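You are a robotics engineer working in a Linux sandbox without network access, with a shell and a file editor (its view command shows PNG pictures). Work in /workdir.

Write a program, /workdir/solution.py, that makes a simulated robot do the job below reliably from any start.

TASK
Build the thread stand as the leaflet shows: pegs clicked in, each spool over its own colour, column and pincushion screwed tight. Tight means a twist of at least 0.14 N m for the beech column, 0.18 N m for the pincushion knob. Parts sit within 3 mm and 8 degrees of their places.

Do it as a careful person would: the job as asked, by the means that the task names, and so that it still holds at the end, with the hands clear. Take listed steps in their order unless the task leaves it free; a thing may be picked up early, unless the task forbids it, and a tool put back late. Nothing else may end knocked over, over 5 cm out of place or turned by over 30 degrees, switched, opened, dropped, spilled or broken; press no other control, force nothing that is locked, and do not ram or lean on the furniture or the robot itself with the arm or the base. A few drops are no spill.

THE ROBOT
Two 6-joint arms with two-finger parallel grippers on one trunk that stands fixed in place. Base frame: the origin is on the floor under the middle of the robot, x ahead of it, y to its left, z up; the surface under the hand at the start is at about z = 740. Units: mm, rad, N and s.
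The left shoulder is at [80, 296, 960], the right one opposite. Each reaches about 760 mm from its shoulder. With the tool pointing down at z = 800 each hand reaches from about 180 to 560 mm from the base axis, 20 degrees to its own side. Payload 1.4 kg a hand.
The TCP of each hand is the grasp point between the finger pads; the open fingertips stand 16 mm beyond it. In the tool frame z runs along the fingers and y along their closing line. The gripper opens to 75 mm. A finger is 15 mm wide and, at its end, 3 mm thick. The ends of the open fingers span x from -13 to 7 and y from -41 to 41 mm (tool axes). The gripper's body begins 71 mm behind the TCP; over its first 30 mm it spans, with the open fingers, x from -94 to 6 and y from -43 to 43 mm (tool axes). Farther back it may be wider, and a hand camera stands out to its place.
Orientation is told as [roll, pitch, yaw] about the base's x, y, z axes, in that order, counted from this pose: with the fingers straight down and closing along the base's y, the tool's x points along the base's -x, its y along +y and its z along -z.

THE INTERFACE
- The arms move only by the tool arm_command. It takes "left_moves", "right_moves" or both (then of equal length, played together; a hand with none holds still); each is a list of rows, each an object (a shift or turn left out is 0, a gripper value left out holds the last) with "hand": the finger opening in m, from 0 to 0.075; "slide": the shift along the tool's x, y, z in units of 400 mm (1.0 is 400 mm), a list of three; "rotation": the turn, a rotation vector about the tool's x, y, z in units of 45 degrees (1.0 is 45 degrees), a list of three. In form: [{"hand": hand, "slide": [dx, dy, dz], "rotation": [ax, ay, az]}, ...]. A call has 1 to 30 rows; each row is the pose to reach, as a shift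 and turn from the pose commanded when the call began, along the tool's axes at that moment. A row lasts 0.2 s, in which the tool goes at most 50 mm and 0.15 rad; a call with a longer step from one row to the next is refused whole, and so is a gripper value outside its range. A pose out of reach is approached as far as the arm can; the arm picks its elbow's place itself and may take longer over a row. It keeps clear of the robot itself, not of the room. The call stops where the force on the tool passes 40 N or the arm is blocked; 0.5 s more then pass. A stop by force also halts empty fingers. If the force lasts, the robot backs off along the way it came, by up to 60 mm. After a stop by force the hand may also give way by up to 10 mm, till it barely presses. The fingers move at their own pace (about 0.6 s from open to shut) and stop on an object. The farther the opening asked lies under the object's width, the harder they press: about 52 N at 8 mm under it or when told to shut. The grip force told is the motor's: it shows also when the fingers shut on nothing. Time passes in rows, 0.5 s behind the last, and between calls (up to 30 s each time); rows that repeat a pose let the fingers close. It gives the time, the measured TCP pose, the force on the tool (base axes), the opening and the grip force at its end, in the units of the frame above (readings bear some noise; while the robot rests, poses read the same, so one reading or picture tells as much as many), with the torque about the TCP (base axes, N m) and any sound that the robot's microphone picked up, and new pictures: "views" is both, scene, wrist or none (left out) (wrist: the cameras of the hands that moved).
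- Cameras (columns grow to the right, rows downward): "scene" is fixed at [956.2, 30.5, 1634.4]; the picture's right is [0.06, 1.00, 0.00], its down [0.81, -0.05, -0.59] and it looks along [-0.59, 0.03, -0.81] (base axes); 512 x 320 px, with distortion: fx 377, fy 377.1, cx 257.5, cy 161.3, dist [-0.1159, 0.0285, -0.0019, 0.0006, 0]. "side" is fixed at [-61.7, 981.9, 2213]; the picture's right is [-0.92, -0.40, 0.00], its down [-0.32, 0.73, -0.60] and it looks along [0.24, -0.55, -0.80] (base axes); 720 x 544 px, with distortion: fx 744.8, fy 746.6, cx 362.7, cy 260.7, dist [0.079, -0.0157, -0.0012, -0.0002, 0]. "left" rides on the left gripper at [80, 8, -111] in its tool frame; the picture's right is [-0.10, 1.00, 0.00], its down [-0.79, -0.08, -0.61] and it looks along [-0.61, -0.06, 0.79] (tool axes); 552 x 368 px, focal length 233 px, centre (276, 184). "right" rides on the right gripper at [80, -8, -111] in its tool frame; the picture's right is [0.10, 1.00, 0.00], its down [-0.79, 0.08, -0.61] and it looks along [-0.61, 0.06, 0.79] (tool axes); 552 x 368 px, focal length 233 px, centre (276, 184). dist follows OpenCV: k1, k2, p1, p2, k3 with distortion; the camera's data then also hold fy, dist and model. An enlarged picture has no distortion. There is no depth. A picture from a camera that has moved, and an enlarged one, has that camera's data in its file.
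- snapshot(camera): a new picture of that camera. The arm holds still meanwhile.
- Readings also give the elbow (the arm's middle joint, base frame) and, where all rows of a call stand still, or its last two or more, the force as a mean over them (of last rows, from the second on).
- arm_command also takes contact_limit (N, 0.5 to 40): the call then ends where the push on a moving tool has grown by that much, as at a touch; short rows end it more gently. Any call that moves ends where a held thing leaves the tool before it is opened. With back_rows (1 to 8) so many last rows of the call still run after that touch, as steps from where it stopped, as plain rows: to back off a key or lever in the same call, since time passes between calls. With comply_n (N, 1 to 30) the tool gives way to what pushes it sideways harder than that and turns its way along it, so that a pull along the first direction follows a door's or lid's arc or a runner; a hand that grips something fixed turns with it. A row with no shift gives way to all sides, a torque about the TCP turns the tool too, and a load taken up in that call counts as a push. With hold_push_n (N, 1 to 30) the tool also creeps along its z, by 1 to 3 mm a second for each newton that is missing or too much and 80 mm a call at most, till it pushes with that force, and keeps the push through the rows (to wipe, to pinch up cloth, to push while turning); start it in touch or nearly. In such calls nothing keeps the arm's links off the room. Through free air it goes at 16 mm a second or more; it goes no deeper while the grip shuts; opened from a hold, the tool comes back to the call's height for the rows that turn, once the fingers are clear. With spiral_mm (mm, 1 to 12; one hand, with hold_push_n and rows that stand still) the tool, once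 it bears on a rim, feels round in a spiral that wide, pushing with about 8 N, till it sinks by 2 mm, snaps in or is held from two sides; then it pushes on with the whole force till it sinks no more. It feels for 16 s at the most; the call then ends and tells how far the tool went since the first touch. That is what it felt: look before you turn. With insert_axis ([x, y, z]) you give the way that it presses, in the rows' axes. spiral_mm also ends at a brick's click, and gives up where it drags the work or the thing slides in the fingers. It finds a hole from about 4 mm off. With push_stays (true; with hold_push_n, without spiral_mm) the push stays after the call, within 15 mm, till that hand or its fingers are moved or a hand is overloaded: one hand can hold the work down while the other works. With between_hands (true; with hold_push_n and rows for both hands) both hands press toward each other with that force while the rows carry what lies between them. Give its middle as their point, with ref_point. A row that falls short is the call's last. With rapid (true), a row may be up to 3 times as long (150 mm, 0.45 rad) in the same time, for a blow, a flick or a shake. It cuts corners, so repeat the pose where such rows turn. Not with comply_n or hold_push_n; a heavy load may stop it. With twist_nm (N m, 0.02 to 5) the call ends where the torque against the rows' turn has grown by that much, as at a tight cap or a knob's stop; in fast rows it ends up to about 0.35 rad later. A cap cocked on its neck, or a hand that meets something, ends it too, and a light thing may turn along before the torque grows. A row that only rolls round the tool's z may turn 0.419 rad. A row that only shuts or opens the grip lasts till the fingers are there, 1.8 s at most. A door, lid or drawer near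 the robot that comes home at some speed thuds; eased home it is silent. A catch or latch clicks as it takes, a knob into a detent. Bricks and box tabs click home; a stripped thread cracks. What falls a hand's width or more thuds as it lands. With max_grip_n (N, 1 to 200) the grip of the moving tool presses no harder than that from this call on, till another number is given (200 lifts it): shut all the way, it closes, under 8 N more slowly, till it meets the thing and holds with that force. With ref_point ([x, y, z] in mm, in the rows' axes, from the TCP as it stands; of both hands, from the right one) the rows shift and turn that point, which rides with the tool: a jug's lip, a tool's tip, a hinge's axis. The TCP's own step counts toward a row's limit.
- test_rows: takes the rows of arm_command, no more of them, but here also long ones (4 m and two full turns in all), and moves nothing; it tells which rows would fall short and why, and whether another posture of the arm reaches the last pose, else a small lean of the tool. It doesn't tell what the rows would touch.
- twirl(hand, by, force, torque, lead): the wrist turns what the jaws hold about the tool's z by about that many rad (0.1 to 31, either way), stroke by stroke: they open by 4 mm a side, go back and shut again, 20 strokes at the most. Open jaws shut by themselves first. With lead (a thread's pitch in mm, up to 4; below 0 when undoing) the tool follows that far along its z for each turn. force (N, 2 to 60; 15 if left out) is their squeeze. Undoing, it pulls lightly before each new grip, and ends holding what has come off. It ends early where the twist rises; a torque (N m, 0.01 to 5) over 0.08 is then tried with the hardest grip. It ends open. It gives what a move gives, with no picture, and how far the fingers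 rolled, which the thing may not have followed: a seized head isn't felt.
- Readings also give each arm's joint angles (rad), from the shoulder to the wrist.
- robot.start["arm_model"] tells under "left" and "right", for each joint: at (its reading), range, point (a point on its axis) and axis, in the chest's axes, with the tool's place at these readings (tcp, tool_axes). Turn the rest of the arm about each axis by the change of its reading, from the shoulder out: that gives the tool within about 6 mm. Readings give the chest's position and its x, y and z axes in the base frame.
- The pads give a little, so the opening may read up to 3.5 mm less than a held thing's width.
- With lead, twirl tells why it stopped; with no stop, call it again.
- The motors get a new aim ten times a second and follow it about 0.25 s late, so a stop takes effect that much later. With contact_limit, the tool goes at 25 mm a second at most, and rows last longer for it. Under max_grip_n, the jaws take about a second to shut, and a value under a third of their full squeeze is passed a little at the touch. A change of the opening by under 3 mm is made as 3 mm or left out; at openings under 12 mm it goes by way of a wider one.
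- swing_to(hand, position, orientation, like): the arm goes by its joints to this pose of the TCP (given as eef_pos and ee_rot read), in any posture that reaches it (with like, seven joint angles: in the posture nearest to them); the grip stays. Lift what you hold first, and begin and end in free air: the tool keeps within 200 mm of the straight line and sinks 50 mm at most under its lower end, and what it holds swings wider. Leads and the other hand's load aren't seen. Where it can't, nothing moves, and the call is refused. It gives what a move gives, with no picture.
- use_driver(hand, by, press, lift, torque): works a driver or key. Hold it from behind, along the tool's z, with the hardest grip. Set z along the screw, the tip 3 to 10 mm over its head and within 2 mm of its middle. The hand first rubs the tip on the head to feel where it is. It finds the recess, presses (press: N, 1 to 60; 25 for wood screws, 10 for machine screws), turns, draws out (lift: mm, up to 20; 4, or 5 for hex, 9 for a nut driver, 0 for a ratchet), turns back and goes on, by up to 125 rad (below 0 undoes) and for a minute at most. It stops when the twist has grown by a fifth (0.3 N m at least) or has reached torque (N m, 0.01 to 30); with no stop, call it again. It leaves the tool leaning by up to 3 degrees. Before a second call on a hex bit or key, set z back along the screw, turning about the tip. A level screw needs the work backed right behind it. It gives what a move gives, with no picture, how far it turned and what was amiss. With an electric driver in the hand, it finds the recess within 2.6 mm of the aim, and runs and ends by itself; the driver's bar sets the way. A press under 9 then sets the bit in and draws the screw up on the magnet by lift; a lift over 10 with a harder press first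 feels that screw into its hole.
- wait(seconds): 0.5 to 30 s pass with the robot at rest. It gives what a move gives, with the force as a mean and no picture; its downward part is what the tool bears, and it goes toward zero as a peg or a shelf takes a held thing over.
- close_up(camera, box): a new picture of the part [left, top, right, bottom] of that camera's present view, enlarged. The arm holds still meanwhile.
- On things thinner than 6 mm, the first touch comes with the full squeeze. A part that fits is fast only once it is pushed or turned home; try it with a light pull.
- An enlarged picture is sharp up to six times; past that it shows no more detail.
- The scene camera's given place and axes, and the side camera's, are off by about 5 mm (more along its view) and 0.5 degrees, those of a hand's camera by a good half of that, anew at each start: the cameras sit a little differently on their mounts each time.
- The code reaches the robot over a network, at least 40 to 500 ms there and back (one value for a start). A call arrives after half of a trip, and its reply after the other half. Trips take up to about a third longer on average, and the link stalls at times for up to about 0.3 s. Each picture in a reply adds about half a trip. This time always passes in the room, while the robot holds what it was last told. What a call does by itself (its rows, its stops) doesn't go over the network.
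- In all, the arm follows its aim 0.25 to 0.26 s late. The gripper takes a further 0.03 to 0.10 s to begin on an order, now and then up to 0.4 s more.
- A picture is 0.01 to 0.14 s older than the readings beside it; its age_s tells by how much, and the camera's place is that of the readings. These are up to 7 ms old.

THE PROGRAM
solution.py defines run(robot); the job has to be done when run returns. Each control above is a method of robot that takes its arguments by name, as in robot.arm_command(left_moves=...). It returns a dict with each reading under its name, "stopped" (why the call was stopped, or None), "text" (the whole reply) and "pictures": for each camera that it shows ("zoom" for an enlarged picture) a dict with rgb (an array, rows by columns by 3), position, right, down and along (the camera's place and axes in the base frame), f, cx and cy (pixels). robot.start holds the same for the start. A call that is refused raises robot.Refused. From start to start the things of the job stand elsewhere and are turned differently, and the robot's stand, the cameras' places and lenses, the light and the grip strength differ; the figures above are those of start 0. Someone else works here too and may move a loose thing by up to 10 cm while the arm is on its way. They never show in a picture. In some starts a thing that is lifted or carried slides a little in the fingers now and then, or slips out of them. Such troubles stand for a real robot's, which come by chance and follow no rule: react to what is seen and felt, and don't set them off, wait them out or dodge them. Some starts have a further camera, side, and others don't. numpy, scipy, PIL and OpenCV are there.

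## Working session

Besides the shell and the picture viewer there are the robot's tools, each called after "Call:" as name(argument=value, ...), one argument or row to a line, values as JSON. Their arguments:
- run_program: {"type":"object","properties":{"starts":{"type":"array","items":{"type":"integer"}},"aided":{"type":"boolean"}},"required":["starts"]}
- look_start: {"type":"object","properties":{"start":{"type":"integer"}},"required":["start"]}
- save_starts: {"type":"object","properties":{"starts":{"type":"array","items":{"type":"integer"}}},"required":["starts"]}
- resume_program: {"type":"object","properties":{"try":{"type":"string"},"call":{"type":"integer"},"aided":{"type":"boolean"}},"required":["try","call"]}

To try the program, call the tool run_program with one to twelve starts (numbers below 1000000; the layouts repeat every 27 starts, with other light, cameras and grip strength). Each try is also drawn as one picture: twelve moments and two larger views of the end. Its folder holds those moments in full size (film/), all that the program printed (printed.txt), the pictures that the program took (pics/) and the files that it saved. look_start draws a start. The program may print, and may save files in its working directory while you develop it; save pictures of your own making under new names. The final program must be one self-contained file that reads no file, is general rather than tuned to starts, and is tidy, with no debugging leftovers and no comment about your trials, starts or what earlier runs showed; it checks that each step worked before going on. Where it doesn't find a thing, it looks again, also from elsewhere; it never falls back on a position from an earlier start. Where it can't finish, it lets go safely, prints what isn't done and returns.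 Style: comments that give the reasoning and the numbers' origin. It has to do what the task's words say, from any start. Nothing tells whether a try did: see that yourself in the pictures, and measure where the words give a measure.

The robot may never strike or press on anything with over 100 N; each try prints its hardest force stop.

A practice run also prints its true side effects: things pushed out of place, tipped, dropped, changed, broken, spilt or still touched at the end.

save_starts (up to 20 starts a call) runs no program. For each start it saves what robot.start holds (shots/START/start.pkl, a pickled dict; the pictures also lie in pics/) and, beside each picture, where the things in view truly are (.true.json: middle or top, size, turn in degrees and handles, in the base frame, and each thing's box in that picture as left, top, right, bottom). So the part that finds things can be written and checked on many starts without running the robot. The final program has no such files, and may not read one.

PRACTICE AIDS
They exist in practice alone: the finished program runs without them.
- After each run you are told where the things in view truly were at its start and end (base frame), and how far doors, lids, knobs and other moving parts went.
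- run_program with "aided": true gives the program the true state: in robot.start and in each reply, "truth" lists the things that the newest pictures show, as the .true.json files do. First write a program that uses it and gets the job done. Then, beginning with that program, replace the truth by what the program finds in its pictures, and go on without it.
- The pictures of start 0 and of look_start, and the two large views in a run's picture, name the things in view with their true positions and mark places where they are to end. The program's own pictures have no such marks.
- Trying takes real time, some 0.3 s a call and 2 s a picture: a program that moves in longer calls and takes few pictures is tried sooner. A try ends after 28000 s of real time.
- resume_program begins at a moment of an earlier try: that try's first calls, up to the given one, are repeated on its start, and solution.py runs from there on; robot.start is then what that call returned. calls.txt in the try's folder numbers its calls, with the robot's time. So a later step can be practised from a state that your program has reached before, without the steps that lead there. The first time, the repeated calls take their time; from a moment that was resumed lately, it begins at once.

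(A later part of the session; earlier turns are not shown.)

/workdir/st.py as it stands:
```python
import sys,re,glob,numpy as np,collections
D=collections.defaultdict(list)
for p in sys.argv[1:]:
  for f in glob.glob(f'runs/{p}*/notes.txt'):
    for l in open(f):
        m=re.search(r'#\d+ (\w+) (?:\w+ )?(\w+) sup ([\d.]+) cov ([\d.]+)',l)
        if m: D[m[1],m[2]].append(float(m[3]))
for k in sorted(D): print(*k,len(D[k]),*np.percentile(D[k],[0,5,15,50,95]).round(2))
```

Call:
run_program(
  starts=[2,3,8,10,15,17,18,21,25,4,5,9],
  aided=true,
)

```text
start 2: the program ran to its end; ended at 1526 s after 744 calls; force stops 0; side effects: none; picture: runs/029_start2/film.png
truly, at the start (base frame, mm): thread stand base middle [526.0, 9.0, 760.0], turned -103.0 degrees; cotton spool middle [605.0, -366.0, 764.0], turned -113.0 degrees; cotton spool middle [500.0, -185.0, 764.0], turned 0.0 degrees; cotton spool middle [551.0, -368.0, 764.0], turned -151.0 degrees; cotton spool middle [375.0, -281.0, 764.0], turned 21.0 degrees; cotton spool middle [433.0, -323.0, 764.0], turned 90.0 degrees; bobbin shelf middle [614.0, 252.0, 757.0], turned -65.0 degrees; pink bobbin middle [385.0, -11.0, 746.0], turned 60.0 degrees; pink bobbin middle [438.0, -241.0, 750.0], turned -134.0 degrees; pink bobbin middle [370.0, -331.0, 750.0], turned -5.0 degrees; beech column middle [617.0, 383.0, 796.0], turned -85.0 degrees; spool peg middle [417.0, 370.0, 780.0], turned -85.0 degrees; spool peg middle [425.0, 285.0, 780.0], turned -85.0 degrees; spool peg middle [433.0, 201.0, 780.0], turned -85.0 degrees; spool peg middle [501.0, 337.0, 780.0], turned -85.0 degrees; spool peg middle [509.0, 248.0, 780.0], turned -85.0 degrees
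truly, at the end (base frame, mm): thread stand base middle [525.0, 6.0, 760.0], turned -106.0 degrees; cotton spool middle [465.0, 24.0, 803.0], turned -94.0 degrees; cotton spool middle [490.0, -44.0, 803.0], turned 22.0 degrees; cotton spool middle [563.0, -42.0, 803.0], turned 26.0 degrees; cotton spool middle [375.0, -281.0, 764.0], turned 21.0 degrees; cotton spool middle [523.0, 69.0, 803.0], turned 95.0 degrees; bobbin shelf middle [614.0, 252.0, 757.0], turned -65.0 degrees; pink bobbin middle [385.0, -11.0, 746.0], turned 60.0 degrees; pink bobbin middle [438.0, -241.0, 750.0], turned -134.0 degrees; pink bobbin middle [370.0, -331.0, 750.0], turned -5.0 degrees; beech column middle [525.0, 6.0, 818.0], turned -136.0 degrees; spool peg middle [583.0, 28.0, 798.0], turned -156.0 degrees; spool peg middle [522.0, 68.0, 797.0], turned -100.0 degrees; spool peg middle [563.0, -42.0, 798.0], turned -116.0 degrees; spool peg middle [465.0, 24.0, 798.0], turned 177.0 degrees; spool peg middle [490.0, -45.0, 798.0], turned -116.0 degrees
The base isn't where it was expected; looking for it.
Setback: the base has been found again.
Not done: blue spool, shelf, bobbin, bobbin, bobbin, pincushion.

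start 3: the program ran to its end; ended at 1778 s after 959 calls; force stops 0; side effects: none; picture: runs/029_start3/film.png
truly, at the start (base frame, mm): thread stand base middle [498.0, 3.0, 760.0], turned 45.0 degrees; cotton spool middle [466.0, -316.0, 764.0], turned 103.0 degrees; cotton spool middle [531.0, -177.0, 764.0], turned -64.0 degrees; cotton spool middle [547.0, -234.0, 764.0], turned 59.0 degrees; cotton spool middle [499.0, -372.0, 764.0], turned 19.0 degrees; cotton spool middle [395.0, -329.0, 764.0], turned -7.0 degrees; bobbin shelf middle [587.0, 260.0, 757.0], turned -72.0 degrees; pink bobbin middle [658.0, -179.0, 754.0], turned 154.0 degrees; pink bobbin middle [619.0, -327.0, 750.0], turned 73.0 degrees; pink bobbin middle [479.0, -272.0, 750.0], turned -80.0 degrees; beech column middle [607.0, 389.0, 796.0], turned -92.0 degrees; spool peg middle [407.0, 402.0, 780.0], turned -92.0 degrees; spool peg middle [404.0, 317.0, 780.0], turned -92.0 degrees; spool peg middle [401.0, 232.0, 780.0], turned -92.0 degrees; spool peg middle [486.0, 359.0, 780.0], turned -92.0 degrees; spool peg middle [482.0, 269.0, 780.0], turned -92.0 degrees
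truly, at the end (base frame, mm): thread stand base middle [490.0, 6.0, 760.0], turned 33.0 degrees; cotton spool middle [524.0, -47.0, 803.0], turned 136.0 degrees; cotton spool middle [550.0, 22.0, 803.0], turned 3.0 degrees; cotton spool middle [494.0, 67.0, 803.0], turned 48.0 degrees; cotton spool middle [432.0, 28.0, 803.0], turned 34.0 degrees; cotton spool middle [452.0, -43.0, 803.0], turned 49.0 degrees; bobbin shelf middle [490.0, 6.0, 849.0], turned -83.0 degrees; pink bobbin middle [477.0, -26.0, 849.0], turned 87.0 degrees; pink bobbin middle [469.0, 33.0, 849.0], turned 131.0 degrees; pink bobbin middle [524.0, 11.0, 849.0], turned -49.0 degrees; beech column middle [490.0, 6.0, 818.0], turned -146.0 degrees; spool peg middle [451.0, -42.0, 798.0], turned -167.0 degrees; spool peg middle [432.0, 28.0, 798.0], turned 145.0 degrees; spool peg middle [524.0, -46.0, 798.0], turned -126.0 degrees; spool peg middle [550.0, 22.0, 798.0], turned -172.0 degrees; spool peg middle [494.0, 68.0, 798.0], turned -109.0 degrees
Setback: the yellow spool can't be put on as it is held.
The thread stand is built.

start 8: the program ran to its end; ended at 1772 s after 939 calls; force stops 0; side effects: none; picture: runs/029_start8/film.png
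truly, at the start (base frame, mm): thread stand base middle [518.0, -75.0, 760.0], turned -104.0 degrees; cotton spool middle [565.0, -337.0, 764.0], turned -94.0 degrees; cotton spool middle [373.0, -291.0, 764.0], turned -115.0 degrees; cotton spool middle [452.0, -437.0, 764.0], turned 161.0 degrees; cotton spool middle [476.0, -368.0, 764.0], turned 175.0 degrees; cotton spool middle [396.0, -459.0, 764.0], turned -92.0 degrees; bobbin shelf middle [619.0, 149.0, 757.0], turned -70.0 degrees; pink bobbin middle [367.0, -182.0, 746.0], turned -57.0 degrees; pink bobbin middle [606.0, -342.0, 758.0], turned -92.0 degrees; pink bobbin middle [531.0, -418.0, 750.0], turned -6.0 degrees; beech column middle [636.0, 279.0, 796.0], turned -90.0 degrees; spool peg middle [436.0, 286.0, 780.0], turned -90.0 degrees; spool peg middle [435.0, 201.0, 780.0], turned -90.0 degrees; spool peg middle [434.0, 116.0, 780.0], turned -90.0 degrees; spool peg middle [515.0, 245.0, 780.0], turned -90.0 degrees; spool peg middle [515.0, 155.0, 780.0], turned -90.0 degrees
truly, at the end (base frame, mm): thread stand base middle [518.0, -75.0, 760.0], turned -105.0 degrees; cotton spool middle [458.0, -60.0, 803.0], turned -93.0 degrees; cotton spool middle [484.0, -127.0, 803.0], turned -61.0 degrees; cotton spool middle [558.0, -123.0, 803.0], turned -145.0 degrees; cotton spool middle [575.0, -53.0, 803.0], turned -138.0 degrees; cotton spool middle [514.0, -13.0, 803.0], turned -47.0 degrees; bobbin shelf middle [518.0, -75.0, 849.0], turned -105.0 degrees; pink bobbin middle [551.0, -84.0, 849.0], turned -49.0 degrees; pink bobbin middle [493.0, -99.0, 849.0], turned -74.0 degrees; pink bobbin middle [508.0, -41.0, 849.0], turned 64.0 degrees; beech column middle [518.0, -75.0,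 818.0], turned -132.0 degrees; spool peg middle [514.0, -13.0, 798.0], turned -126.0 degrees; spool peg middle [485.0, -127.0, 798.0], turned -122.0 degrees; spool peg middle [557.0, -123.0, 798.0], turned -111.0 degrees; spool peg middle [458.0, -59.0, 798.0], turned -149.0 degrees; spool peg middle [576.0, -52.0, 798.0], turned -132.0 degrees
Setback: the bobbin can't be put on as it is held.
The thread stand is built.

start 10: the program ran to its end; ended at 1967 s after 923 calls; force stops 0; side effects: none; picture: runs/029_start10/film.png
truly, at the start (base frame, mm): thread stand base middle [427.0, -64.0, 760.0], turned -12.0 degrees; cotton spool middle [490.0, -285.0, 764.0], turned -90.0 degrees; cotton spool middle [396.0, -218.0, 764.0], turned -147.0 degrees; cotton spool middle [429.0, -366.0, 764.0], turned -157.0 degrees; cotton spool middle [548.0, -421.0, 764.0], turned 81.0 degrees; cotton spool middle [425.0, -423.0, 764.0], turned -173.0 degrees; bobbin shelf middle [619.0, 169.0, 757.0], turned -67.0 degrees; pink bobbin middle [656.0, -182.0, 750.0], turned -169.0 degrees; pink bobbin middle [546.0, -294.0, 750.0], turned 104.0 degrees; pink bobbin middle [611.0, -366.0, 750.0], turned 79.0 degrees; beech column middle [628.0, 300.0, 796.0], turned -87.0 degrees; spool peg middle [428.0, 295.0, 780.0], turned -87.0 degrees; spool peg middle [432.0, 211.0, 780.0], turned -87.0 degrees; spool peg middle [436.0, 126.0, 780.0], turned -87.0 degrees; spool peg middle [510.0, 259.0, 780.0], turned -87.0 degrees; spool peg middle [514.0, 169.0, 780.0], turned -87.0 degrees
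truly, at the end (base frame, mm): thread stand base middle [427.0, -63.0, 760.0], turned -12.0 degrees; cotton spool middle [413.0, -124.0, 803.0], turned -116.0 degrees; cotton spool middle [481.0, -95.0, 803.0], turned -135.0 degrees; cotton spool middle [473.0, -23.0, 803.0], turned 174.0 degrees; cotton spool middle [401.0, -6.0, 803.0], turned 168.0 degrees; cotton spool middle [364.0, -70.0, 803.0], turned -131.0 degrees; bobbin shelf middle [426.0, -64.0, 849.0], turned -133.0 degrees; pink bobbin middle [392.0, -74.0, 849.0], turned 144.0 degrees; pink bobbin middle [451.0, -87.0, 849.0], turned 122.0 degrees; pink bobbin middle [433.0, -30.0, 849.0], turned 111.0 degrees; beech column middle [427.0, -63.0, 818.0], turned -133.0 degrees; spool peg middle [473.0, -22.0, 798.0], turned -133.0 degrees; spool peg middle [365.0, -70.0, 798.0], turned -141.0 degrees; spool peg middle [480.0, -95.0, 798.0], turned -91.0 degrees; spool peg middle [414.0, -124.0, 798.0], turned -94.0 degrees; spool peg middle [402.0, -7.0, 798.0], turned -57.0 degrees
Setback: the fingers didn't get the bobbin.
The thread stand is built.

start 15: the program ran to its end; ended at 1631 s after 662 calls; force stops 0; side effects: none; picture: runs/029_start15/film.png
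truly, at the start (base frame, mm): thread stand base middle [466.0, 104.0, 760.0], turned 129.0 degrees; cotton spool middle [597.0, -164.0, 764.0], turned 24.0 degrees; cotton spool middle [635.0, 29.0, 760.0], turned -61.0 degrees; cotton spool middle [483.0, -130.0, 764.0], turned -33.0 degrees; cotton spool middle [376.0, -170.0, 764.0], turned 33.0 degrees; cotton spool middle [399.0, -272.0, 764.0], turned 45.0 degrees; bobbin shelf middle [600.0, 360.0, 757.0], turned -65.0 degrees; pink bobbin middle [640.0, -100.0, 750.0], turned 106.0 degrees; pink bobbin middle [486.0, -269.0, 750.0], turned -95.0 degrees; pink bobbin middle [551.0, -165.0, 750.0], turned -169.0 degrees; beech column middle [604.0, 491.0, 796.0], turned -85.0 degrees; spool peg middle [404.0, 479.0, 780.0], turned -85.0 degrees; spool peg middle [411.0, 394.0, 780.0], turned -85.0 degrees; spool peg middle [418.0, 310.0, 780.0], turned -85.0 degrees; spool peg middle [487.0, 446.0, 780.0], turned -85.0 degrees; spool peg middle [495.0, 356.0, 780.0], turned -85.0 degrees
truly, at the end (base frame, mm): thread stand base middle [468.0, 105.0, 760.0], turned 116.0 degrees; cotton spool middle [597.0, -164.0, 764.0], turned 24.0 degrees; cotton spool middle [635.0, 29.0, 760.0], turned -61.0 degrees; cotton spool middle [407.0, 115.0, 803.0], turned -31.0 degrees; cotton spool middle [439.0, 49.0, 803.0], turned 49.0 degrees; cotton spool middle [511.0, 61.0, 803.0], turned 99.0 degrees; bobbin shelf middle [600.0, 360.0, 757.0], turned -65.0 degrees; pink bobbin middle [640.0, -100.0, 750.0], turned 106.0 degrees; pink bobbin middle [486.0, -269.0, 750.0], turned -95.0 degrees; pink bobbin middle [551.0, -165.0, 750.0], turned -169.0 degrees; beech column middle [468.0, 105.0, 818.0], turned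 -141.0 degrees; spool peg middle [439.0, 50.0, 798.0], turned -161.0 degrees; spool peg middle [523.0, 133.0, 798.0], turned -129.0 degrees; spool peg middle [407.0, 115.0, 798.0], turned -178.0 degrees; spool peg middle [459.0, 166.0, 798.0], turned -105.0 degrees; spool peg middle [511.0, 61.0, 798.0], turned -115.0 degrees
The base isn't where it was expected; looking for it.
Setback: the base has been found again.
Not done: red spool, yellow spool, shelf, bobbin, bobbin, bobbin, pincushion.

start 17: the program ran to its end; ended at 1901 s after 839 calls; force stops 0; side effects: none; picture: runs/029_start17/film.png
truly, at the start (base frame, mm): thread stand base middle [349.0, -93.0, 760.0], turned -135.0 degrees; cotton spool middle [476.0, -370.0, 764.0], turned 89.0 degrees; cotton spool middle [441.0, -264.0, 764.0], turned 19.0 degrees; cotton spool middle [373.0, -439.0, 764.0], turned -5.0 degrees; cotton spool middle [422.0, -431.0, 764.0], turned -58.0 degrees; cotton spool middle [477.0, -472.0, 764.0], turned 157.0 degrees; bobbin shelf middle [571.0, 148.0, 757.0], turned -71.0 degrees; pink bobbin middle [507.0, -225.0, 750.0], turned 166.0 degrees; pink bobbin middle [481.0, -418.0, 750.0], turned -180.0 degrees; pink bobbin middle [574.0, -370.0, 750.0], turned -77.0 degrees; beech column middle [589.0, 278.0, 796.0], turned -91.0 degrees; spool peg middle [390.0, 288.0, 780.0], turned -91.0 degrees; spool peg middle [387.0, 203.0, 780.0], turned -91.0 degrees; spool peg middle [385.0, 118.0, 780.0], turned -91.0 degrees; spool peg middle [469.0, 246.0, 780.0], turned -91.0 degrees; spool peg middle [466.0, 156.0, 780.0], turned -91.0 degrees
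truly, at the end (base frame, mm): thread stand base middle [349.0, -91.0, 760.0], turned -135.0 degrees; cotton spool middle [305.0, -48.0, 803.0], turned 163.0 degrees; cotton spool middle [293.0, -120.0, 803.0], turned 51.0 degrees; cotton spool middle [358.0, -152.0, 803.0], turned 15.0 degrees; cotton spool middle [409.0, -101.0, 803.0], turned -9.0 degrees; cotton spool middle [377.0, -37.0, 803.0], turned -142.0 degrees; bobbin shelf middle [349.0, -92.0, 849.0], turned -16.0 degrees; pink bobbin middle [316.0, -101.0, 849.0], turned 83.0 degrees; pink bobbin middle [358.0, -59.0, 849.0], turned -119.0 degrees; pink bobbin middle [373.0, -117.0, 849.0], turned -72.0 degrees; beech column middle [349.0, -91.0, 818.0], turned -146.0 degrees; spool peg middle [377.0, -36.0, 798.0], turned -90.0 degrees; spool peg middle [410.0, -101.0, 798.0], turned -105.0 degrees; spool peg middle [305.0, -47.0, 798.0], turned 172.0 degrees; spool peg middle [358.0, -152.0, 798.0], turned -140.0 degrees; spool peg middle [293.0, -119.0, 798.0], turned -137.0 degrees
The blue spool isn't where it was expected; looking for it.
Setback: the blue spool has turned up elsewhere.
The thread stand is built.

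start 18: the program ran to its end; ended at 1615 s after 843 calls; force stops 0; side effects: none; picture: runs/029_start18/film.png
truly, at the start (base frame, mm): thread stand base middle [443.0, 106.0, 760.0], turned -31.0 degrees; cotton spool middle [490.0, -135.0, 764.0], turned -90.0 degrees; cotton spool middle [637.0, 81.0, 760.0], turned 48.0 degrees; cotton spool middle [409.0, -158.0, 764.0], turned -135.0 degrees; cotton spool middle [418.0, -214.0, 764.0], turned 11.0 degrees; cotton spool middle [552.0, -277.0, 764.0], turned 3.0 degrees; bobbin shelf middle [609.0, 360.0, 757.0], turned -69.0 degrees; pink bobbin middle [403.0, -57.0, 754.0], turned -156.0 degrees; pink bobbin middle [453.0, -278.0, 750.0], turned 156.0 degrees; pink bobbin middle [614.0, -191.0, 750.0], turned -5.0 degrees; beech column middle [622.0, 490.0, 796.0], turned -89.0 degrees; spool peg middle [422.0, 491.0, 780.0], turned -89.0 degrees; spool peg middle [423.0, 406.0, 780.0], turned -89.0 degrees; spool peg middle [425.0, 321.0, 780.0], turned -89.0 degrees; spool peg middle [502.0, 453.0, 780.0], turned -89.0 degrees; spool peg middle [504.0, 363.0, 780.0], turned -89.0 degrees
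truly, at the end (base frame, mm): thread stand base middle [443.0, 106.0, 760.0], turned -31.0 degrees; cotton spool middle [411.0, 53.0, 803.0], turned -67.0 degrees; cotton spool middle [483.0, 59.0, 803.0], turned 128.0 degrees; cotton spool middle [499.0, 131.0, 803.0], turned -74.0 degrees; cotton spool middle [436.0, 168.0, 803.0], turned 33.0 degrees; cotton spool middle [383.0, 120.0, 803.0], turned 60.0 degrees; bobbin shelf middle [443.0, 107.0, 849.0], turned -31.0 degrees; pink bobbin middle [461.0, 137.0, 849.0], turned -72.0 degrees; pink bobbin middle [408.0, 108.0, 849.0], turned -131.0 degrees; pink bobbin middle [460.0, 77.0, 849.0], turned 70.0 degrees; beech column middle [443.0, 106.0, 818.0], turned -114.0 degrees; spool peg middle [411.0, 53.0, 798.0], turned -158.0 degrees; spool peg middle [382.0, 120.0, 798.0], turned 155.0 degrees; spool peg middle [437.0, 168.0, 798.0], turned -76.0 degrees; spool peg middle [500.0, 131.0, 798.0], turned -125.0 degrees; spool peg middle [484.0, 60.0, 798.0], turned -126.0 degrees
The thread stand is built.

start 21: the program ran to its end; ended at 2096 s after 969 calls; force stops 0; side effects: none; picture: runs/029_start21/film.png
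truly, at the start (base frame, mm): thread stand base middle [510.0, -3.0, 760.0], turned -13.0 degrees; cotton spool middle [469.0, -321.0, 764.0], turned -149.0 degrees; cotton spool middle [492.0, -184.0, 764.0], turned -110.0 degrees; cotton spool middle [479.0, -377.0, 764.0], turned 85.0 degrees; cotton spool middle [378.0, -241.0, 764.0], turned 136.0 degrees; cotton spool middle [407.0, -333.0, 764.0], turned 10.0 degrees; bobbin shelf middle [586.0, 260.0, 757.0], turned -67.0 degrees; pink bobbin middle [603.0, -172.0, 750.0], turned 75.0 degrees; pink bobbin middle [538.0, -324.0, 750.0], turned -1.0 degrees; pink bobbin middle [553.0, -258.0, 750.0], turned 76.0 degrees; beech column middle [594.0, 390.0, 796.0], turned -87.0 degrees; spool peg middle [394.0, 384.0, 780.0], turned -87.0 degrees; spool peg middle [399.0, 299.0, 780.0], turned -87.0 degrees; spool peg middle [403.0, 215.0, 780.0], turned -87.0 degrees; spool peg middle [476.0, 349.0, 780.0], turned -87.0 degrees; spool peg middle [481.0, 259.0, 780.0], turned -87.0 degrees
truly, at the end (base frame, mm): thread stand base middle [497.0, -1.0, 760.0], turned -42.0 degrees; cotton spool middle [455.0, -48.0, 803.0], turned -91.0 degrees; cotton spool middle [528.0, -55.0, 803.0], turned -94.0 degrees; cotton spool middle [557.0, 13.0, 803.0], turned 147.0 degrees; cotton spool middle [503.0, 61.0, 803.0], turned 135.0 degrees; cotton spool middle [440.0, 24.0, 803.0], turned 26.0 degrees; bobbin shelf middle [497.0, -2.0, 849.0], turned -42.0 degrees; pink bobbin middle [520.0, 23.0, 849.0], turned 111.0 degrees; pink bobbin middle [463.0, 4.0, 849.0], turned 79.0 degrees; pink bobbin middle [508.0, -36.0, 849.0], turned 138.0 degrees; beech column middle [497.0, -1.0, 818.0], turned -160.0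 degrees; spool peg middle [503.0, 60.0, 798.0], turned -118.0 degrees; spool peg middle [456.0, -48.0, 798.0], turned -140.0 degrees; spool peg middle [528.0, -55.0, 798.0], turned -119.0 degrees; spool peg middle [557.0, 12.0, 798.0], turned -165.0 degrees; spool peg middle [440.0, 24.0, 798.0], turned 174.0 degrees
The green spool isn't where it was expected; looking for it.
Setback: the green spool has turned up elsewhere.
Setback: the green spool can't be put on as it is held.
The base isn't where it was expected; looking for it.
Setback: the base has been found again.
Setback: the peg doesn't show in its place.
The thread stand is built.

start 25: the program ran to its end; ended at 2193 s after 985 calls; force stops 0; side effects: none; picture: runs/029_start25/film.png
truly, at the start (base frame, mm): thread stand base middle [507.0, 52.0, 760.0], turned -78.0 degrees; cotton spool middle [383.0, -311.0, 764.0], turned 172.0 degrees; cotton spool middle [427.0, -153.0, 764.0], turned -108.0 degrees; cotton spool middle [523.0, -316.0, 764.0], turned 34.0 degrees; cotton spool middle [440.0, -258.0, 764.0], turned 70.0 degrees; cotton spool middle [389.0, -257.0, 764.0], turned 89.0 degrees; bobbin shelf middle [619.0, 301.0, 757.0], turned -68.0 degrees; pink bobbin middle [500.0, -118.0, 750.0], turned -143.0 degrees; pink bobbin middle [485.0, -232.0, 750.0], turned -62.0 degrees; pink bobbin middle [565.0, -240.0, 758.0], turned -89.0 degrees; beech column middle [629.0, 432.0, 796.0], turned -88.0 degrees; spool peg middle [429.0, 430.0, 780.0], turned -88.0 degrees; spool peg middle [432.0, 345.0, 780.0], turned -88.0 degrees; spool peg middle [435.0, 260.0, 780.0], turned -88.0 degrees; spool peg middle [511.0, 393.0, 780.0], turned -88.0 degrees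; spool peg middle [514.0, 303.0, 780.0], turned -88.0 degrees
truly, at the end (base frame, mm): thread stand base middle [504.0, 59.0, 760.0], turned -133.0 degrees; cotton spool middle [458.0, 102.0, 803.0], turned 153.0 degrees; cotton spool middle [450.0, 28.0, 804.0], turned -122.0 degrees; cotton spool middle [515.0, -2.0, 803.0], turned 77.0 degrees; cotton spool middle [565.0, 52.0, 803.0], turned 111.0 degrees; cotton spool middle [529.0, 115.0, 803.0], turned 14.0 degrees; bobbin shelf middle [503.0, 60.0, 849.0], turned -133.0 degrees; pink bobbin middle [511.0, 93.0, 849.0], turned 160.0 degrees; pink bobbin middle [471.0, 49.0, 849.0], turned -19.0 degrees; pink bobbin middle [529.0, 36.0, 849.0], turned -45.0 degrees; beech column middle [504.0, 59.0, 818.0], turned 169.0 degrees; spool peg middle [459.0, 101.0, 797.0], turned 114.0 degrees; spool peg middle [530.0, 115.0, 798.0], turned -127.0 degrees; spool peg middle [449.0, 29.0, 798.0], turned 168.0 degrees; spool peg middle [565.0, 51.0, 797.0], turned 176.0 degrees; spool peg middle [515.0, -2.0, 797.0], turned 126.0 degrees
The green spool isn't where it was expected; looking for it.
Setback: the green spool has turned up elsewhere.
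The base isn't where it was expected; looking for it.
Setback: the base has been found again.
Setback: the fingers didn't get the column.
The thread stand is built.

start 4: the program ran to its end; ended at 1546 s after 782 calls; force stops 0; side effects: none; picture: runs/029_start4/film.png
truly, at the start (base frame, mm): thread stand base middle [327.0, 115.0, 760.0], turned -33.0 degrees; cotton spool middle [401.0, -178.0, 764.0], turned -170.0 degrees; cotton spool middle [460.0, -110.0, 764.0], turned 169.0 degrees; cotton spool middle [517.0, -187.0, 764.0], turned -104.0 degrees; cotton spool middle [274.0, -192.0, 764.0], turned 149.0 degrees; cotton spool middle [335.0, -258.0, 764.0], turned -136.0 degrees; bobbin shelf middle [498.0, 384.0, 757.0], turned -67.0 degrees; pink bobbin middle [528.0, 41.0, 746.0], turned 92.0 degrees; pink bobbin middle [353.0, -170.0, 750.0], turned -80.0 degrees; pink bobbin middle [419.0, -269.0, 750.0], turned -123.0 degrees; beech column middle [506.0, 515.0, 796.0], turned -87.0 degrees; spool peg middle [306.0, 509.0, 780.0], turned -87.0 degrees; spool peg middle [310.0, 424.0, 780.0], turned -87.0 degrees; spool peg middle [315.0, 339.0, 780.0], turned -87.0 degrees; spool peg middle [388.0, 473.0, 780.0], turned -87.0 degrees; spool peg middle [393.0, 383.0, 780.0], turned -87.0 degrees
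truly, at the end (base frame, mm): thread stand base middle [327.0, 115.0, 760.0], turned -33.0 degrees; cotton spool middle [293.0, 63.0, 803.0], turned -129.0 degrees; cotton spool middle [365.0, 67.0, 803.0], turned -172.0 degrees; cotton spool middle [385.0, 136.0, 803.0], turned -82.0 degrees; cotton spool middle [323.0, 177.0, 803.0], turned 155.0 degrees; cotton spool middle [266.0, 131.0, 803.0], turned -76.0 degrees; bobbin shelf middle [327.0, 115.0, 849.0], turned -154.0 degrees; pink bobbin middle [292.0, 117.0, 849.0], turned 108.0 degrees; pink bobbin middle [347.0, 144.0, 849.0], turned -52.0 degrees; pink bobbin middle [343.0, 84.0, 849.0], turned -53.0 degrees; beech column middle [327.0, 115.0, 818.0], turned -141.0 degrees; spool peg middle [267.0, 131.0, 798.0], turned 136.0 degrees; spool peg middle [293.0, 63.0, 798.0], turned -163.0 degrees; spool peg middle [385.0, 137.0, 798.0], turned -114.0 degrees; spool peg middle [365.0, 66.0, 798.0], turned -151.0 degrees; spool peg middle [324.0, 177.0, 798.0], turned -100.0 degrees
The yellow spool isn't where it was expected; looking for it.
Setback: the yellow spool has turned up elsewhere.
The thread stand is built.

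start 5: the program ran to its end; ended at 1755 s after 838 calls; force stops 0; side effects: none; picture: runs/029_start5/film.png
truly, at the start (base frame, mm): thread stand base middle [422.0, 17.0, 760.0], turned 168.0 degrees; cotton spool middle [547.0, -296.0, 764.0], turned 139.0 degrees; cotton spool middle [405.0, -127.0, 760.0], turned 122.0 degrees; cotton spool middle [439.0, -379.0, 764.0], turned -35.0 degrees; cotton spool middle [591.0, -361.0, 764.0], turned 129.0 degrees; cotton spool middle [390.0, -310.0, 764.0], turned -77.0 degrees; bobbin shelf middle [596.0, 273.0, 757.0], turned -69.0 degrees; pink bobbin middle [623.0, -52.0, 746.0], turned -4.0 degrees; pink bobbin middle [498.0, -281.0, 750.0], turned -67.0 degrees; pink bobbin middle [532.0, -240.0, 750.0], turned 113.0 degrees; beech column middle [610.0, 403.0, 796.0], turned -89.0 degrees; spool peg middle [410.0, 405.0, 780.0], turned -89.0 degrees; spool peg middle [411.0, 320.0, 780.0], turned -89.0 degrees; spool peg middle [412.0, 235.0, 780.0], turned -89.0 degrees; spool peg middle [490.0, 366.0, 780.0], turned -89.0 degrees; spool peg middle [491.0, 276.0, 780.0], turned -89.0 degrees
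truly, at the end (base frame, mm): thread stand base middle [422.0, 17.0, 760.0], turned 168.0 degrees; cotton spool middle [434.0, 78.0, 803.0], turned -164.0 degrees; cotton spool middle [368.0, 48.0, 803.0], turned 155.0 degrees; cotton spool middle [377.0, -25.0, 803.0], turned 37.0 degrees; cotton spool middle [448.0, -40.0, 803.0], turned 155.0 degrees; cotton spool middle [483.0, 23.0, 803.0], turned -37.0 degrees; bobbin shelf middle [421.0, 17.0, 849.0], turned -72.0 degrees; pink bobbin middle [414.0, -17.0, 849.0], turned 19.0 degrees; pink bobbin middle [396.0, 40.0, 849.0], turned 16.0 degrees; pink bobbin middle [454.0, 27.0, 849.0], turned 125.0 degrees; beech column middle [422.0, 17.0, 818.0], turned -142.0 degrees; spool peg middle [435.0, 77.0, 798.0], turned -121.0 degrees; spool peg middle [368.0, 48.0, 798.0], turned 167.0 degrees; spool peg middle [376.0, -25.0, 798.0], turned -150.0 degrees; spool peg middle [484.0, 23.0, 798.0], turned -133.0 degrees; spool peg middle [448.0, -40.0, 798.0], turned -120.0 degrees
The bobbin isn't where it was expected; looking for it.
Setback: the bobbin has turned up elsewhere.
The thread stand is built.

start 9: the program ran to its end; ended at 1653 s after 816 calls; force stops 0; side effects: none; picture: runs/029_start9/film.png
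truly, at the start (base frame, mm): thread stand base middle [311.0, 113.0, 760.0], turned -12.0 degrees; cotton spool middle [389.0, -133.0, 764.0], turned 62.0 degrees; cotton spool middle [457.0, -101.0, 764.0], turned 107.0 degrees; cotton spool middle [378.0, -204.0, 764.0], turned -17.0 degrees; cotton spool middle [364.0, -271.0, 764.0], turned -164.0 degrees; cotton spool middle [294.0, -280.0, 764.0], turned 18.0 degrees; bobbin shelf middle [467.0, 332.0, 757.0], turned -69.0 degrees; pink bobbin middle [390.0, -75.0, 750.0], turned -62.0 degrees; pink bobbin middle [278.0, -159.0, 750.0], turned 63.0 degrees; pink bobbin middle [425.0, -199.0, 758.0], turned -93.0 degrees; beech column middle [480.0, 463.0, 796.0], turned -89.0 degrees; spool peg middle [280.0, 464.0, 780.0], turned -89.0 degrees; spool peg middle [281.0, 379.0, 780.0], turned -89.0 degrees; spool peg middle [283.0, 294.0, 780.0], turned -89.0 degrees; spool peg middle [360.0, 425.0, 780.0], turned -89.0 degrees; spool peg middle [362.0, 335.0, 780.0], turned -89.0 degrees
truly, at the end (base frame, mm): thread stand base middle [311.0, 113.0, 760.0], turned -12.0 degrees; cotton spool middle [299.0, 52.0, 803.0], turned 32.0 degrees; cotton spool middle [365.0, 82.0, 803.0], turned 138.0 degrees; cotton spool middle [358.0, 155.0, 803.0], turned 24.0 degrees; cotton spool middle [287.0, 169.0, 803.0], turned -83.0 degrees; cotton spool middle [250.0, 105.0, 803.0], turned 50.0 degrees; bobbin shelf middle [311.0, 112.0, 849.0], turned -135.0 degrees; pink bobbin middle [320.0, 145.0, 849.0], turned 173.0 degrees; pink bobbin middle [277.0, 103.0, 849.0], turned 70.0 degrees; pink bobbin middle [335.0, 88.0, 849.0], turned -84.0 degrees; beech column middle [311.0, 113.0, 818.0], turned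 -123.0 degrees; spool peg middle [357.0, 154.0, 798.0], turned -169.0 degrees; spool peg middle [365.0, 82.0, 798.0], turned 175.0 degrees; spool peg middle [299.0, 52.0, 798.0], turned -83.0 degrees; spool peg middle [286.0, 169.0, 798.0], turned -98.0 degrees; spool peg middle [250.0, 106.0, 798.0], turned -180.0 degrees
The thread stand is built.
```

```bash
cd /workdir; cp -r src src_029; grep -h END runs/029_start*/notes.txt | tr '\n' ';'; echo; for s in 2; do echo == $s; awk '/turn base/{f=1} f' runs/029_start$s/notes.txt | sed 's/np.float64//g' | cut -c1-210 | head -50; done
```

```text
END call 923 t=1967 real 4401;END call 662 t=1631 real 2733;END call 839 t=1901 real 4255;END call 843 t=1615 real 3975;END call 744 t=1526 real 2717;END call 969 t=2096 real 4648;END call 985 t=2193 real 4739;END call 959 t=1778 real 4514;END call 782 t=1546 real 3611;END call 838 t=1755 real 4028;END call 939 t=1772 real 4061;END call 816 t=1652 real 3994;
== 2
turn base 0.6
   strokes right [ 30.  80. -10.]
     #173 base base sup 0.55 cov 0.70 [ 1.9 -2.5  0.7] [-0. -0. -0.] T(526 9 760 y-103 t0)
     #174 base base sup 0.55 cov 0.72 [-0.8  0.4  0.3] [-0.1  0.  -0.1] T(526 9 760 y-103 t0)
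   shut column 25.3
   piece 0 [1.  0.6 0.5] [ 0.3 -0.4  1.5] z 827.7 F [14.5  7.5 -0.2] Mz 0.35 w 25.5 lag [  8 -41  15 -16 -33 -38]
   piece 1 [ 1.4 -0.3  0.2] [-0.  -0.3  2.8] z 827.4 F [13.7  7.3 -1.3] Mz 0.54 w 25.6 lag [ 11 -44  19 -20 -43 -60]
     #175 base base sup 0.19 cov 0.71 [ 3.   1.1 -3.2] [-1.9  1.6  8. ] T(526 8 760 y-103 t0)
PRINT The base isn't where it was expected; looking for it.
     #176 find base sup 0.57 cov 1.00 [ 0.3  1.2 -0.6] [ 0.  -0.1 35.9] T(526 8 760 y-103 t0)
   orient [ 12.  84. 117. 117.  86.]
      new slots base True
PRINT Setback: the base has been found again.
SETBACK the base has been found again call 561 t=1091 real 2065
PLAN spool call 562 t=1094 real 2068 [((6.0), 'right', 40)]
turn base 0.6
   strokes right [ 30.  80. -10.]
     #177 base base sup 0.58 cov 0.60 [ 0.9 -1.3  0.3] [-0.   0.  -0.2] T(526 8 760 y-103 t0)
     #178 base base sup 0.58 cov 0.63 [-6.6 -4.8 -7.6] [-0.7  1.2 -0.2] T(526 8 760 y-103 t0)
      new slots base False
      REJECTED base
PRINT The base isn't where it was expected; looking for it.
     #179 find base sup 0.58 cov 1.00 [-0.4 -0.1 -0.2] [ 0.1 -0.1  0.1] T(526 8 760 y-103 t0)
   orient [ 11.  84. 115. 116.  85.]
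      new slots base True
PRINT Setback: the base has been found again.
SETBACK the base has been found again call 569 t=1111 real 2087
PLAN spool call 570 t=1114 real 2090 [((6.0), 'right', 40)]
turn base 0.6
   strokes right [ 30.  80. -10.]
     #180 base base sup 0.57 cov 0.66 [-0.6  0.2  0.2] [-0.1  0.  -0. ] T(526 8 760 y-103 t0)
   shut column 25.3
   piece 0 [1.7 1.9 0.1] [ 0.3 -0.6  1.9] z 818.3 F [16.   7.4 -1.1] Mz 0.51 w 25.5 lag [ 10 -40  19 -17 -35 -48]
   piece 1 [ 3.6  1.9 -0.1] [ 0.2 -1.   2.6] z 818.1 F [13.4  7.2 -1.6] Mz 0.51 w 25.8 lag [ 12 -41  17  -7 -39 -61]
     #181 base base sup 0.25 cov 0.67 [ 1.7 -0.2  0.6] [ 0.1 -0.1  7.1] T(526 8 760 y-103 t0)
PRINT The base isn't where it was expected; looking for it.
     #182 find base sup 0.56 cov 1.00 [-0.4 -1.1 -0.9] [-0.1  0.  35.9] T(526 8 760 y-103 t0)
   orient [ 12.  84. 117. 118.  86.]
      new slots base True
PRINT Setback: the base has been found again.
SETBACK the base has been found again call 583 t=1144 real 2143
PLAN spool call 584 t=1148 real 2146 [((6.0), 'right', 40)]
turn base 0.6
   strokes right [ 30.  80. -10.]
     #183 base base sup 0.60 cov 0.55 [2.2 0.8 0.4] [ 0.  -0.1 -0.1] T(526 8 760 y-103 t0)
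     #184 base base sup 0.58 cov 0.60 [-0.7  0.7 -0.3] [-0.  -0.   0.2] T(526 8 760 y-103 t0)
   shut column 25.3
   piece 0 [1.6 0.3 0.2] [ 0.1 -0.5  2. ] z 825.1 F [15.   7.7 -0.6] Mz 0.45 w 25.5 lag [ 13 -40  20 -20 -36 -54]
   piece 1 [3.6 0.4 0.1] [-0.1 -0.9  2.1] z 825.0 F [15.6  7.5 -0.2] Mz 0.58 w 25.6 lag [ 14 -39  15  -6 -33 -57]
     #185 base base sup 0.25 cov 0.61 [-1.3 -1.7  1.5] [ 0.3 -0.4  6.4] T(526 8 760 y-104 t0)
```

```bash
cd /workdir && for s in 3 8 21; do echo == $s; grep -B9 -A5 "SETBACK.*put on as" runs/029_start$s/notes.txt | sed 's/np.float64//g' | grep -v "PRINT\|new slots\|aimed" | cut -c1-170; done
```

```text
== 3
PLAN spool call 418 t=826 real 1876 [((0.2), 'right', 10), ((0.5), 'right', 20), ((1.1), 'right', 30), ((4.8), 'right', 40)]
     #121 spot yellow spool sup 0.70 cov 1.00 [-1.5  3.1  2. ] [ 0.1 -0.2 -3.6] T(531 -177 764 y-64 t0)
   down [ 0.4 -1.9 -1.7] [-0.  -0.  -0.1]
     #122 spot yellow spool sup 0.75 cov 1.00 [0.1 0.4 0.3] [-0.  -0.2 -3.4] T(531 -177 764 y-64 t0)
   shut spool 28.1
     #123 held yellow spool sup 0.60 cov 0.83 [-0. -0. -0.] [ 0. -0. -0.] T(531 -177 795 y-64 t0)
SETBACK the yellow spool can't be put on as it is held call 427 t=844 real 1901
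PLAN spool call 428 t=849 real 1909 []
turn base 0.3
   strokes left [  30.   30. -100.]
     #124 base base sup 0.64 cov 0.65 [-0.1  0.1 -0. ] [-0.2 -0.1 -0.2] T(497 3 760 y45 t0)
     #125 base base sup 0.66 cov 0.65 [-1.2  0.1 -0.3] [-0.  -0.  -0.1] T(497 3 760 y45 t0)
== 8
     #227 spot bobbin sup 0.64 cov 1.00 [-13.1  -0.8   8.2] [-0.3  0.   0.2] T(605 -342 758 y-92 t0)
     #228 spot bobbin sup 0.69 cov 1.00 [-0.3 -0.1  1.2] [-0.3 -0.   0. ] T(605 -342 758 y-92 t0)
   down [-1.8  1.5 -2.3] [ 0.2  0.4 -0.2]
     #229 spot bobbin sup 0.75 cov 1.00 [-0.9  0.7  0.5] [-0.1  0.1  0. ] T(605 -342 758 y-92 t0)
   shut bobbin 19.7
     #230 held bobbin sup 0.74 cov 0.69 [-0. -0. -0.] [-0.  0.  0.] T(603 -341 784 y-92 t1)
SETBACK the bobbin can't be put on as it is held call 667 t=1210 real 2264
PLAN bobbin call 668 t=1215 real 2271 []
stop over bobbin right None [ 485.7 -370.8  744.5] False
     #231 spot bobbin sup 0.62 cov 1.00 [-0.5 -0.3 -0.3] [-0.2  0.1 -0.1] T(479 -367 750 y-103 t0)
PLAN bobbin call 675 t=1230 real 2297 [((1.9), 'right', 10)]
== 21
SETBACK the green spool has turned up elsewhere call 420 t=954 real 1768
PLAN spool call 421 t=958 real 1772 [((0.3), 'right', 10), ((0.6), 'right', 20), ((1.1), 'right', 30), ((4.7), 'right', 40)]
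     #124 spot green spool sup 0.78 cov 1.00 [-0.8 -1.2  1. ] [-0.6 -0.5  4.5] T(479 -377 764 y85 t0)
   down [1.4 0.7 0.2] [ 0.1  0.1 -0.1]
     #125 spot green spool sup 0.72 cov 1.00 [-0.2  0.7  0. ] [-0.4 -0.4 -2.4] T(479 -377 764 y85 t0)
   shut spool 27.8
     #126 held green spool sup 0.62 cov 0.84 [-0.6 -0.   0.2] [-2.5 -0.4 -3.1] T(479 -376 794 y84 t1)
SETBACK the green spool can't be put on as it is held call 429 t=974 real 1797
PLAN spool call 430 t=980 real 1807 []
turn base 0.6
   strokes left [ 30.  20. -90.]
     #127 base base sup 0.65 cov 0.68 [-1.5  0.5  0.5] [-0.1 -0.2 -0.8] T(508 -3 760 y-14 t0)
     #128 base base sup 0.65 cov 0.69 [0.3 0.  0.1] [-0.2 -0.1  0. ] T(508 -3 760 y-14 t0)
```

```bash
cd /workdir && grep -h "!!" runs/029_start*/notes.txt | sed 's/^ *!! [0-9]* //' | sed 's/[0-9.]\+ s/N s/' | cut -c1-100 | sort | uniq -c | sort -rn | head; echo; for s in 2 3 8 10 15 17 18 21 25 4 5 9; do echo -n "$s: MISSED "; awk '/^PLAN/{k=$2} /MISSED/{printf "%s ",k}' runs/029_start$s/notes.txt; echo -n " REJ "; grep -c REJECTED runs/029_start$s/notes.txt; done; echo; grep " held " runs/029_start*/notes.txt | sed 's/\[/ /g; s/\]/ /g; s/runs.029_//; s/.notes.txt//' | awk '{for(i=1;i<=NF;i++) if($i=="cov"){ if($(i+2)^2+$(i+4)^2>16 || $(i-1)<0.35) print}}' | tr -s ' ' | cut -c1-150
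```

```text
     60 heard: snap

2: MISSED peg  REJ 1
3: MISSED pincushion  REJ 0
8: MISSED column peg  REJ 0
10: MISSED  REJ 0
15: MISSED  REJ 0
17: MISSED column  REJ 0
18: MISSED pincushion  REJ 0
21: MISSED  REJ 0
25: MISSED peg  REJ 0
4: MISSED  REJ 0
5: MISSED peg  REJ 0
9: MISSED  REJ 0

start10: #132 held blue spool sup 0.48 cov 0.86 1.6 0. 4.1 -0.2 1.1 -1.5 T(403 -3 868 y168 t2)
```

```bash
cd /workdir && grep -B8 "SETBACK.*peg doesn" runs/029_start21/notes.txt | grep -v "PRINT\|new slots\|aimed" | cut -c1-150;  grep -B8 "SETBACK.*get the column" runs/029_start25/notes.txt | grep -v "PRINT\|new slots" | cut -c1-150; grep -B7 -A12 "SETBACK.*get the bobbin" runs/029_start10/notes.txt | grep -v "PRINT\|new slots" | cut -c1-150; for s in 2 3 8 10 15 17 18 21 25 4 5 9; do echo -n "$s: "; grep -h "screwed\|true up\|trued\|turn base" runs/029_start$s/notes.txt | awk '{printf "%s %.4s %.4s %s| ", $1,$2,$3,$4}' | cut -c1-200; echo; done; python3 st.py 029 2>&1 | tail -20
```

```text
   line_up aside 2.9 tilt 0.5 height 10.0
     #168 held white spool sup 0.64 cov 0.86 [0. 0. 0.] [ 0. -0. -0.] T(442 24 861 y28 t1)
     #169 base base sup 0.58 cov 0.70 [-0.6  0.7 -0.3] [ 0.1  0.1 -0. ] T(497 -1 760 y-41 t0)
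     #170 inspect peg sup 0.35 cov 0.69 [ 0.3  0.1 -0.1] [0.  0.  8.6] T(440 23 798 y174 t0)
     #171 find base sup 0.64 cov 0.83 [ 0.3  1.5 -0.2] [ 0.   0.1 -0. ] T(497 -1 760 y-41 t0)
   orient [ 11.  83. 115. 114.  83.]
SETBACK the peg doesn't show in its place call 539 t=1198 real 2237
SETBACK the base has been found again call 533 t=1187 real 2174
PLAN spool call 533 t=1187 real 2174 [(np.float64(6.8), 'right', 40)]
turn base 0.6
   strokes left [  20.   50. -110.]
     #172 base base sup 0.55 cov 0.79 [ 1.6 -0.6 -0. ] [ 0.1 -0.1  0. ] T(504 58 760 y-108 t0)
   shut column 4.5
SETBACK the fingers didn't get the column call 538 t=1206 real 2199
PLAN spool call 541 t=1212 real 2211 [(np.float64(6.9), 'right', 40)]
turn base 0.6
   strokes left [  20.   50. -100.]
     #173 base base sup 0.56 cov 0.79 [-0.3  0.2 -0.1] [ 0.2 -0.  -0. ] T(504 58 760 y-108 t0)
   shut column 4.5
SETBACK the fingers didn't get the column call 546 t=1224 real 2231
     #224 spot bobbin sup 0.57 cov 1.00 [-5.2 -5.4  1.3] [-1.9 -0.3 -0.8] T(656 -182 750 y-169 t90)
     #225 spot bobbin sup 0.58 cov 0.88 [-0.8 -0.1  2.3] [-1.7 -0.3  0.4] T(656 -182 750 y-169 t90)
     #226 spot bobbin sup 0.64 cov 0.82 [-0.2  1.3 -2.1] [2.7 0.5 0.8] T(656 -182 750 y-169 t90)
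   down [ 2.   2.6 13.6] [ 0.7 -0.7  0.4]
     #227 spot bobbin sup 0.76 cov 0.88 [-0.3 -1.   0.7] [1.6 0.3 0.7] T(656 -182 750 y-169 t90)
   aimed [ 2.5  6.  12.5] [-0.9 -0.8 -0.2]
SETBACK the fingers didn't get the bobbin call 648 t=1333 real 2532
PLAN bobbin call 649 t=1338 real 2536 []
stop over bobbin right 1.3962634015954636 [ 497.7 -291.9  744. ] False
     #228 spot bobbin sup 0.55 cov 0.91 [0.2 0.1 1.1] [-4.1 -0.8 -1.9] T(656 -182 750 y-169 t90)
   down [1.7 1.9 5.3] [ 0.2 -0.6 -0.3]
     #229 spot bobbin sup 0.66 cov 1.00 [-0.4  0.6 -0.4] [1.9 0.3 0.2] T(656 -182 750 y-169 t90)
   aimed [5.6 5.1 9.1] [-2.2 -1.3 -0.3]
SETBACK the fingers didn't get the bobbin call 660 t=1368 real 2567
PLAN bobbin call 661 t=1373 real 2572 []
stop over bobbin right 1.3962634015954636 [ 497.7 -291.9  744. ] False
     #230 spot bobbin sup 0.53 cov 1.00 [ 2.3 -1.9 -2.1] [0.7 0.1 0.7] T(656 -182 750 y-170 t90)
   down [ 4.7  2.3 15.3] [ 1.3 -1.5  0.4]
     #231 spot bobbin sup 0.73 cov 0.72 [ 1.9 -0.5  0.7] [0.3 0.1 5.1] T(658 -182 750 y-164 t90)
   aimed [ 4.4 10.2 12.2] [ 0.8 -0.5 -4.5]
SETBACK the fingers didn't get the bobbin call 673 t=1405 real 2611
PLAN bobbin call 674 t=1410 real 2616 []
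stop over bobbin right 1.3962634015954636 [ 497.7 -291.9  744. ] False
     #232 spot bobbin sup 0.55 cov 1.00 [ 5.2  5.9 -0. ] [-0.7 -0.2 -1.3] T(661 -181 750 y-165 t90)
     #233 spot bobbin sup 0.55 cov 0.94 [-2.3 -1.3 -1.8] [-0.2 -0.1  0.1] T(661 -181 750 y-165 t90)
   down [ 0.   1.4 10.1] [-0.1 -0.2 -0.2]
     #234 spot bobbin sup 0.65 cov 1.00 [-1.9 -0.1  2.2] [0.5 0.1 0.4] T(661 -181 750 y-165 t90)
   aimed [1.7 1.  6. ] [-2.1 -0.6 -0.8]
   shut bobbin 18.4
     #235 held bobbin sup 0.76 cov 0.78 [ 0.9 -0.2  0.4] [-0.1 -0.8 -0. ] T(664 -180 779 y-165 t90)
     #236 spot bobbin sup 0.58 cov 1.00 [-11.7  -1.5   0.8] [ 0.2 -0.3 -0. ] T(478 -286 750 y157 t0)
PLAN bobbin call 696 t=1464 real 2680 [(np.float64(1.7), 'right', np.float64(0.0))]
2: screwed 25.5 0.5 False| turn base 0.6 | turn base 0.6 | turn base 0.6 | turn base 0.6 | turn base 0.6 | turn base 0.6 | turn base 0.6 | turn base 0.6 | turn base 0.6 | turn base 0.6 | turn base 0.6 | 

3: screwed 25.4 0.63 False| turn base 0.3 | screwed 38.5 0.44 False| 

8: screwed 25.4 0.43 False| true up 3.78 | trued 0.03  | screwed 38.3 0.6 False| 

10: screwed 25.5 0.5 False| screwed 38.5 0.62 False| 

15: screwed 25.5 0.27 False| turn base 0.89 | turn base 0.89 | turn base 0.89 | turn base 0.89 | turn base 0.89 | turn base 0.89 | turn base 0.89 | turn base 0.89 | turn base 0.89 | turn base 0.89 | turn 

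17: screwed 25.5 0.86 False| true up 17.7 | trued 0.23  | screwed 38.5 0.54 False| 

18: screwed 25.5 0.55 False| true up -25. | trued 0.33  | screwed 38.5 0.57 False| 

21: screwed 25.4 0.24 False| turn base 0.6 | turn base 0.3 | true up -14. | trued 0.36  | screwed 37.9 0.32 False| 

25: screwed 25.4 0.52 False| turn base 1.2 | turn base 0.6 | turn base 0.6 | turn base 0.6 | true up -5.3 | trued 0.36  | screwed 38.1 0.39 False| 

4: screwed 25.5 0.41 False| screwed 38.5 0.59 False| 

5: screwed 25.5 0.36 False| screwed 38.5 0.65 False| 

9: screwed 25.5 0.46 False| screwed 38.5 0.58 False| 

confirm spool 7 0.52 0.53 0.54 0.68 0.76
find base 58 0.13 0.54 0.55 0.6 0.79
held bobbin 111 0.5 0.58 0.64 0.73 0.8
held column 45 0.48 0.55 0.59 0.65 0.75
held peg 210 0.46 0.56 0.61 0.69 0.82
held pincushion 36 0.38 0.41 0.48 0.59 0.73
held shelf 34 0.57 0.63 0.64 0.68 0.74
held spool 196 0.48 0.54 0.59 0.66 0.74
inspect bobbin 30 0.38 0.42 0.51 0.72 0.77
inspect column 12 0.59 0.62 0.65 0.7 0.76
inspect peg 197 0.35 0.54 0.58 0.7 0.82
inspect pincushion 10 0.47 0.51 0.56 0.69 0.75
inspect shelf 128 0.45 0.49 0.56 0.65 0.77
inspect spool 61 0.18 0.34 0.45 0.55 0.78
spot bobbin 100 0.02 0.51 0.55 0.67 0.79
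spot column 27 0.54 0.58 0.6 0.69 0.76
spot peg 136 0.6 0.67 0.69 0.74 0.82
spot pincushion 25 0.4 0.5 0.52 0.62 0.75
spot shelf 25 0.7 0.71 0.76 0.8 0.83
spot spool 142 0.07 0.57 0.66 0.72 0.78
```

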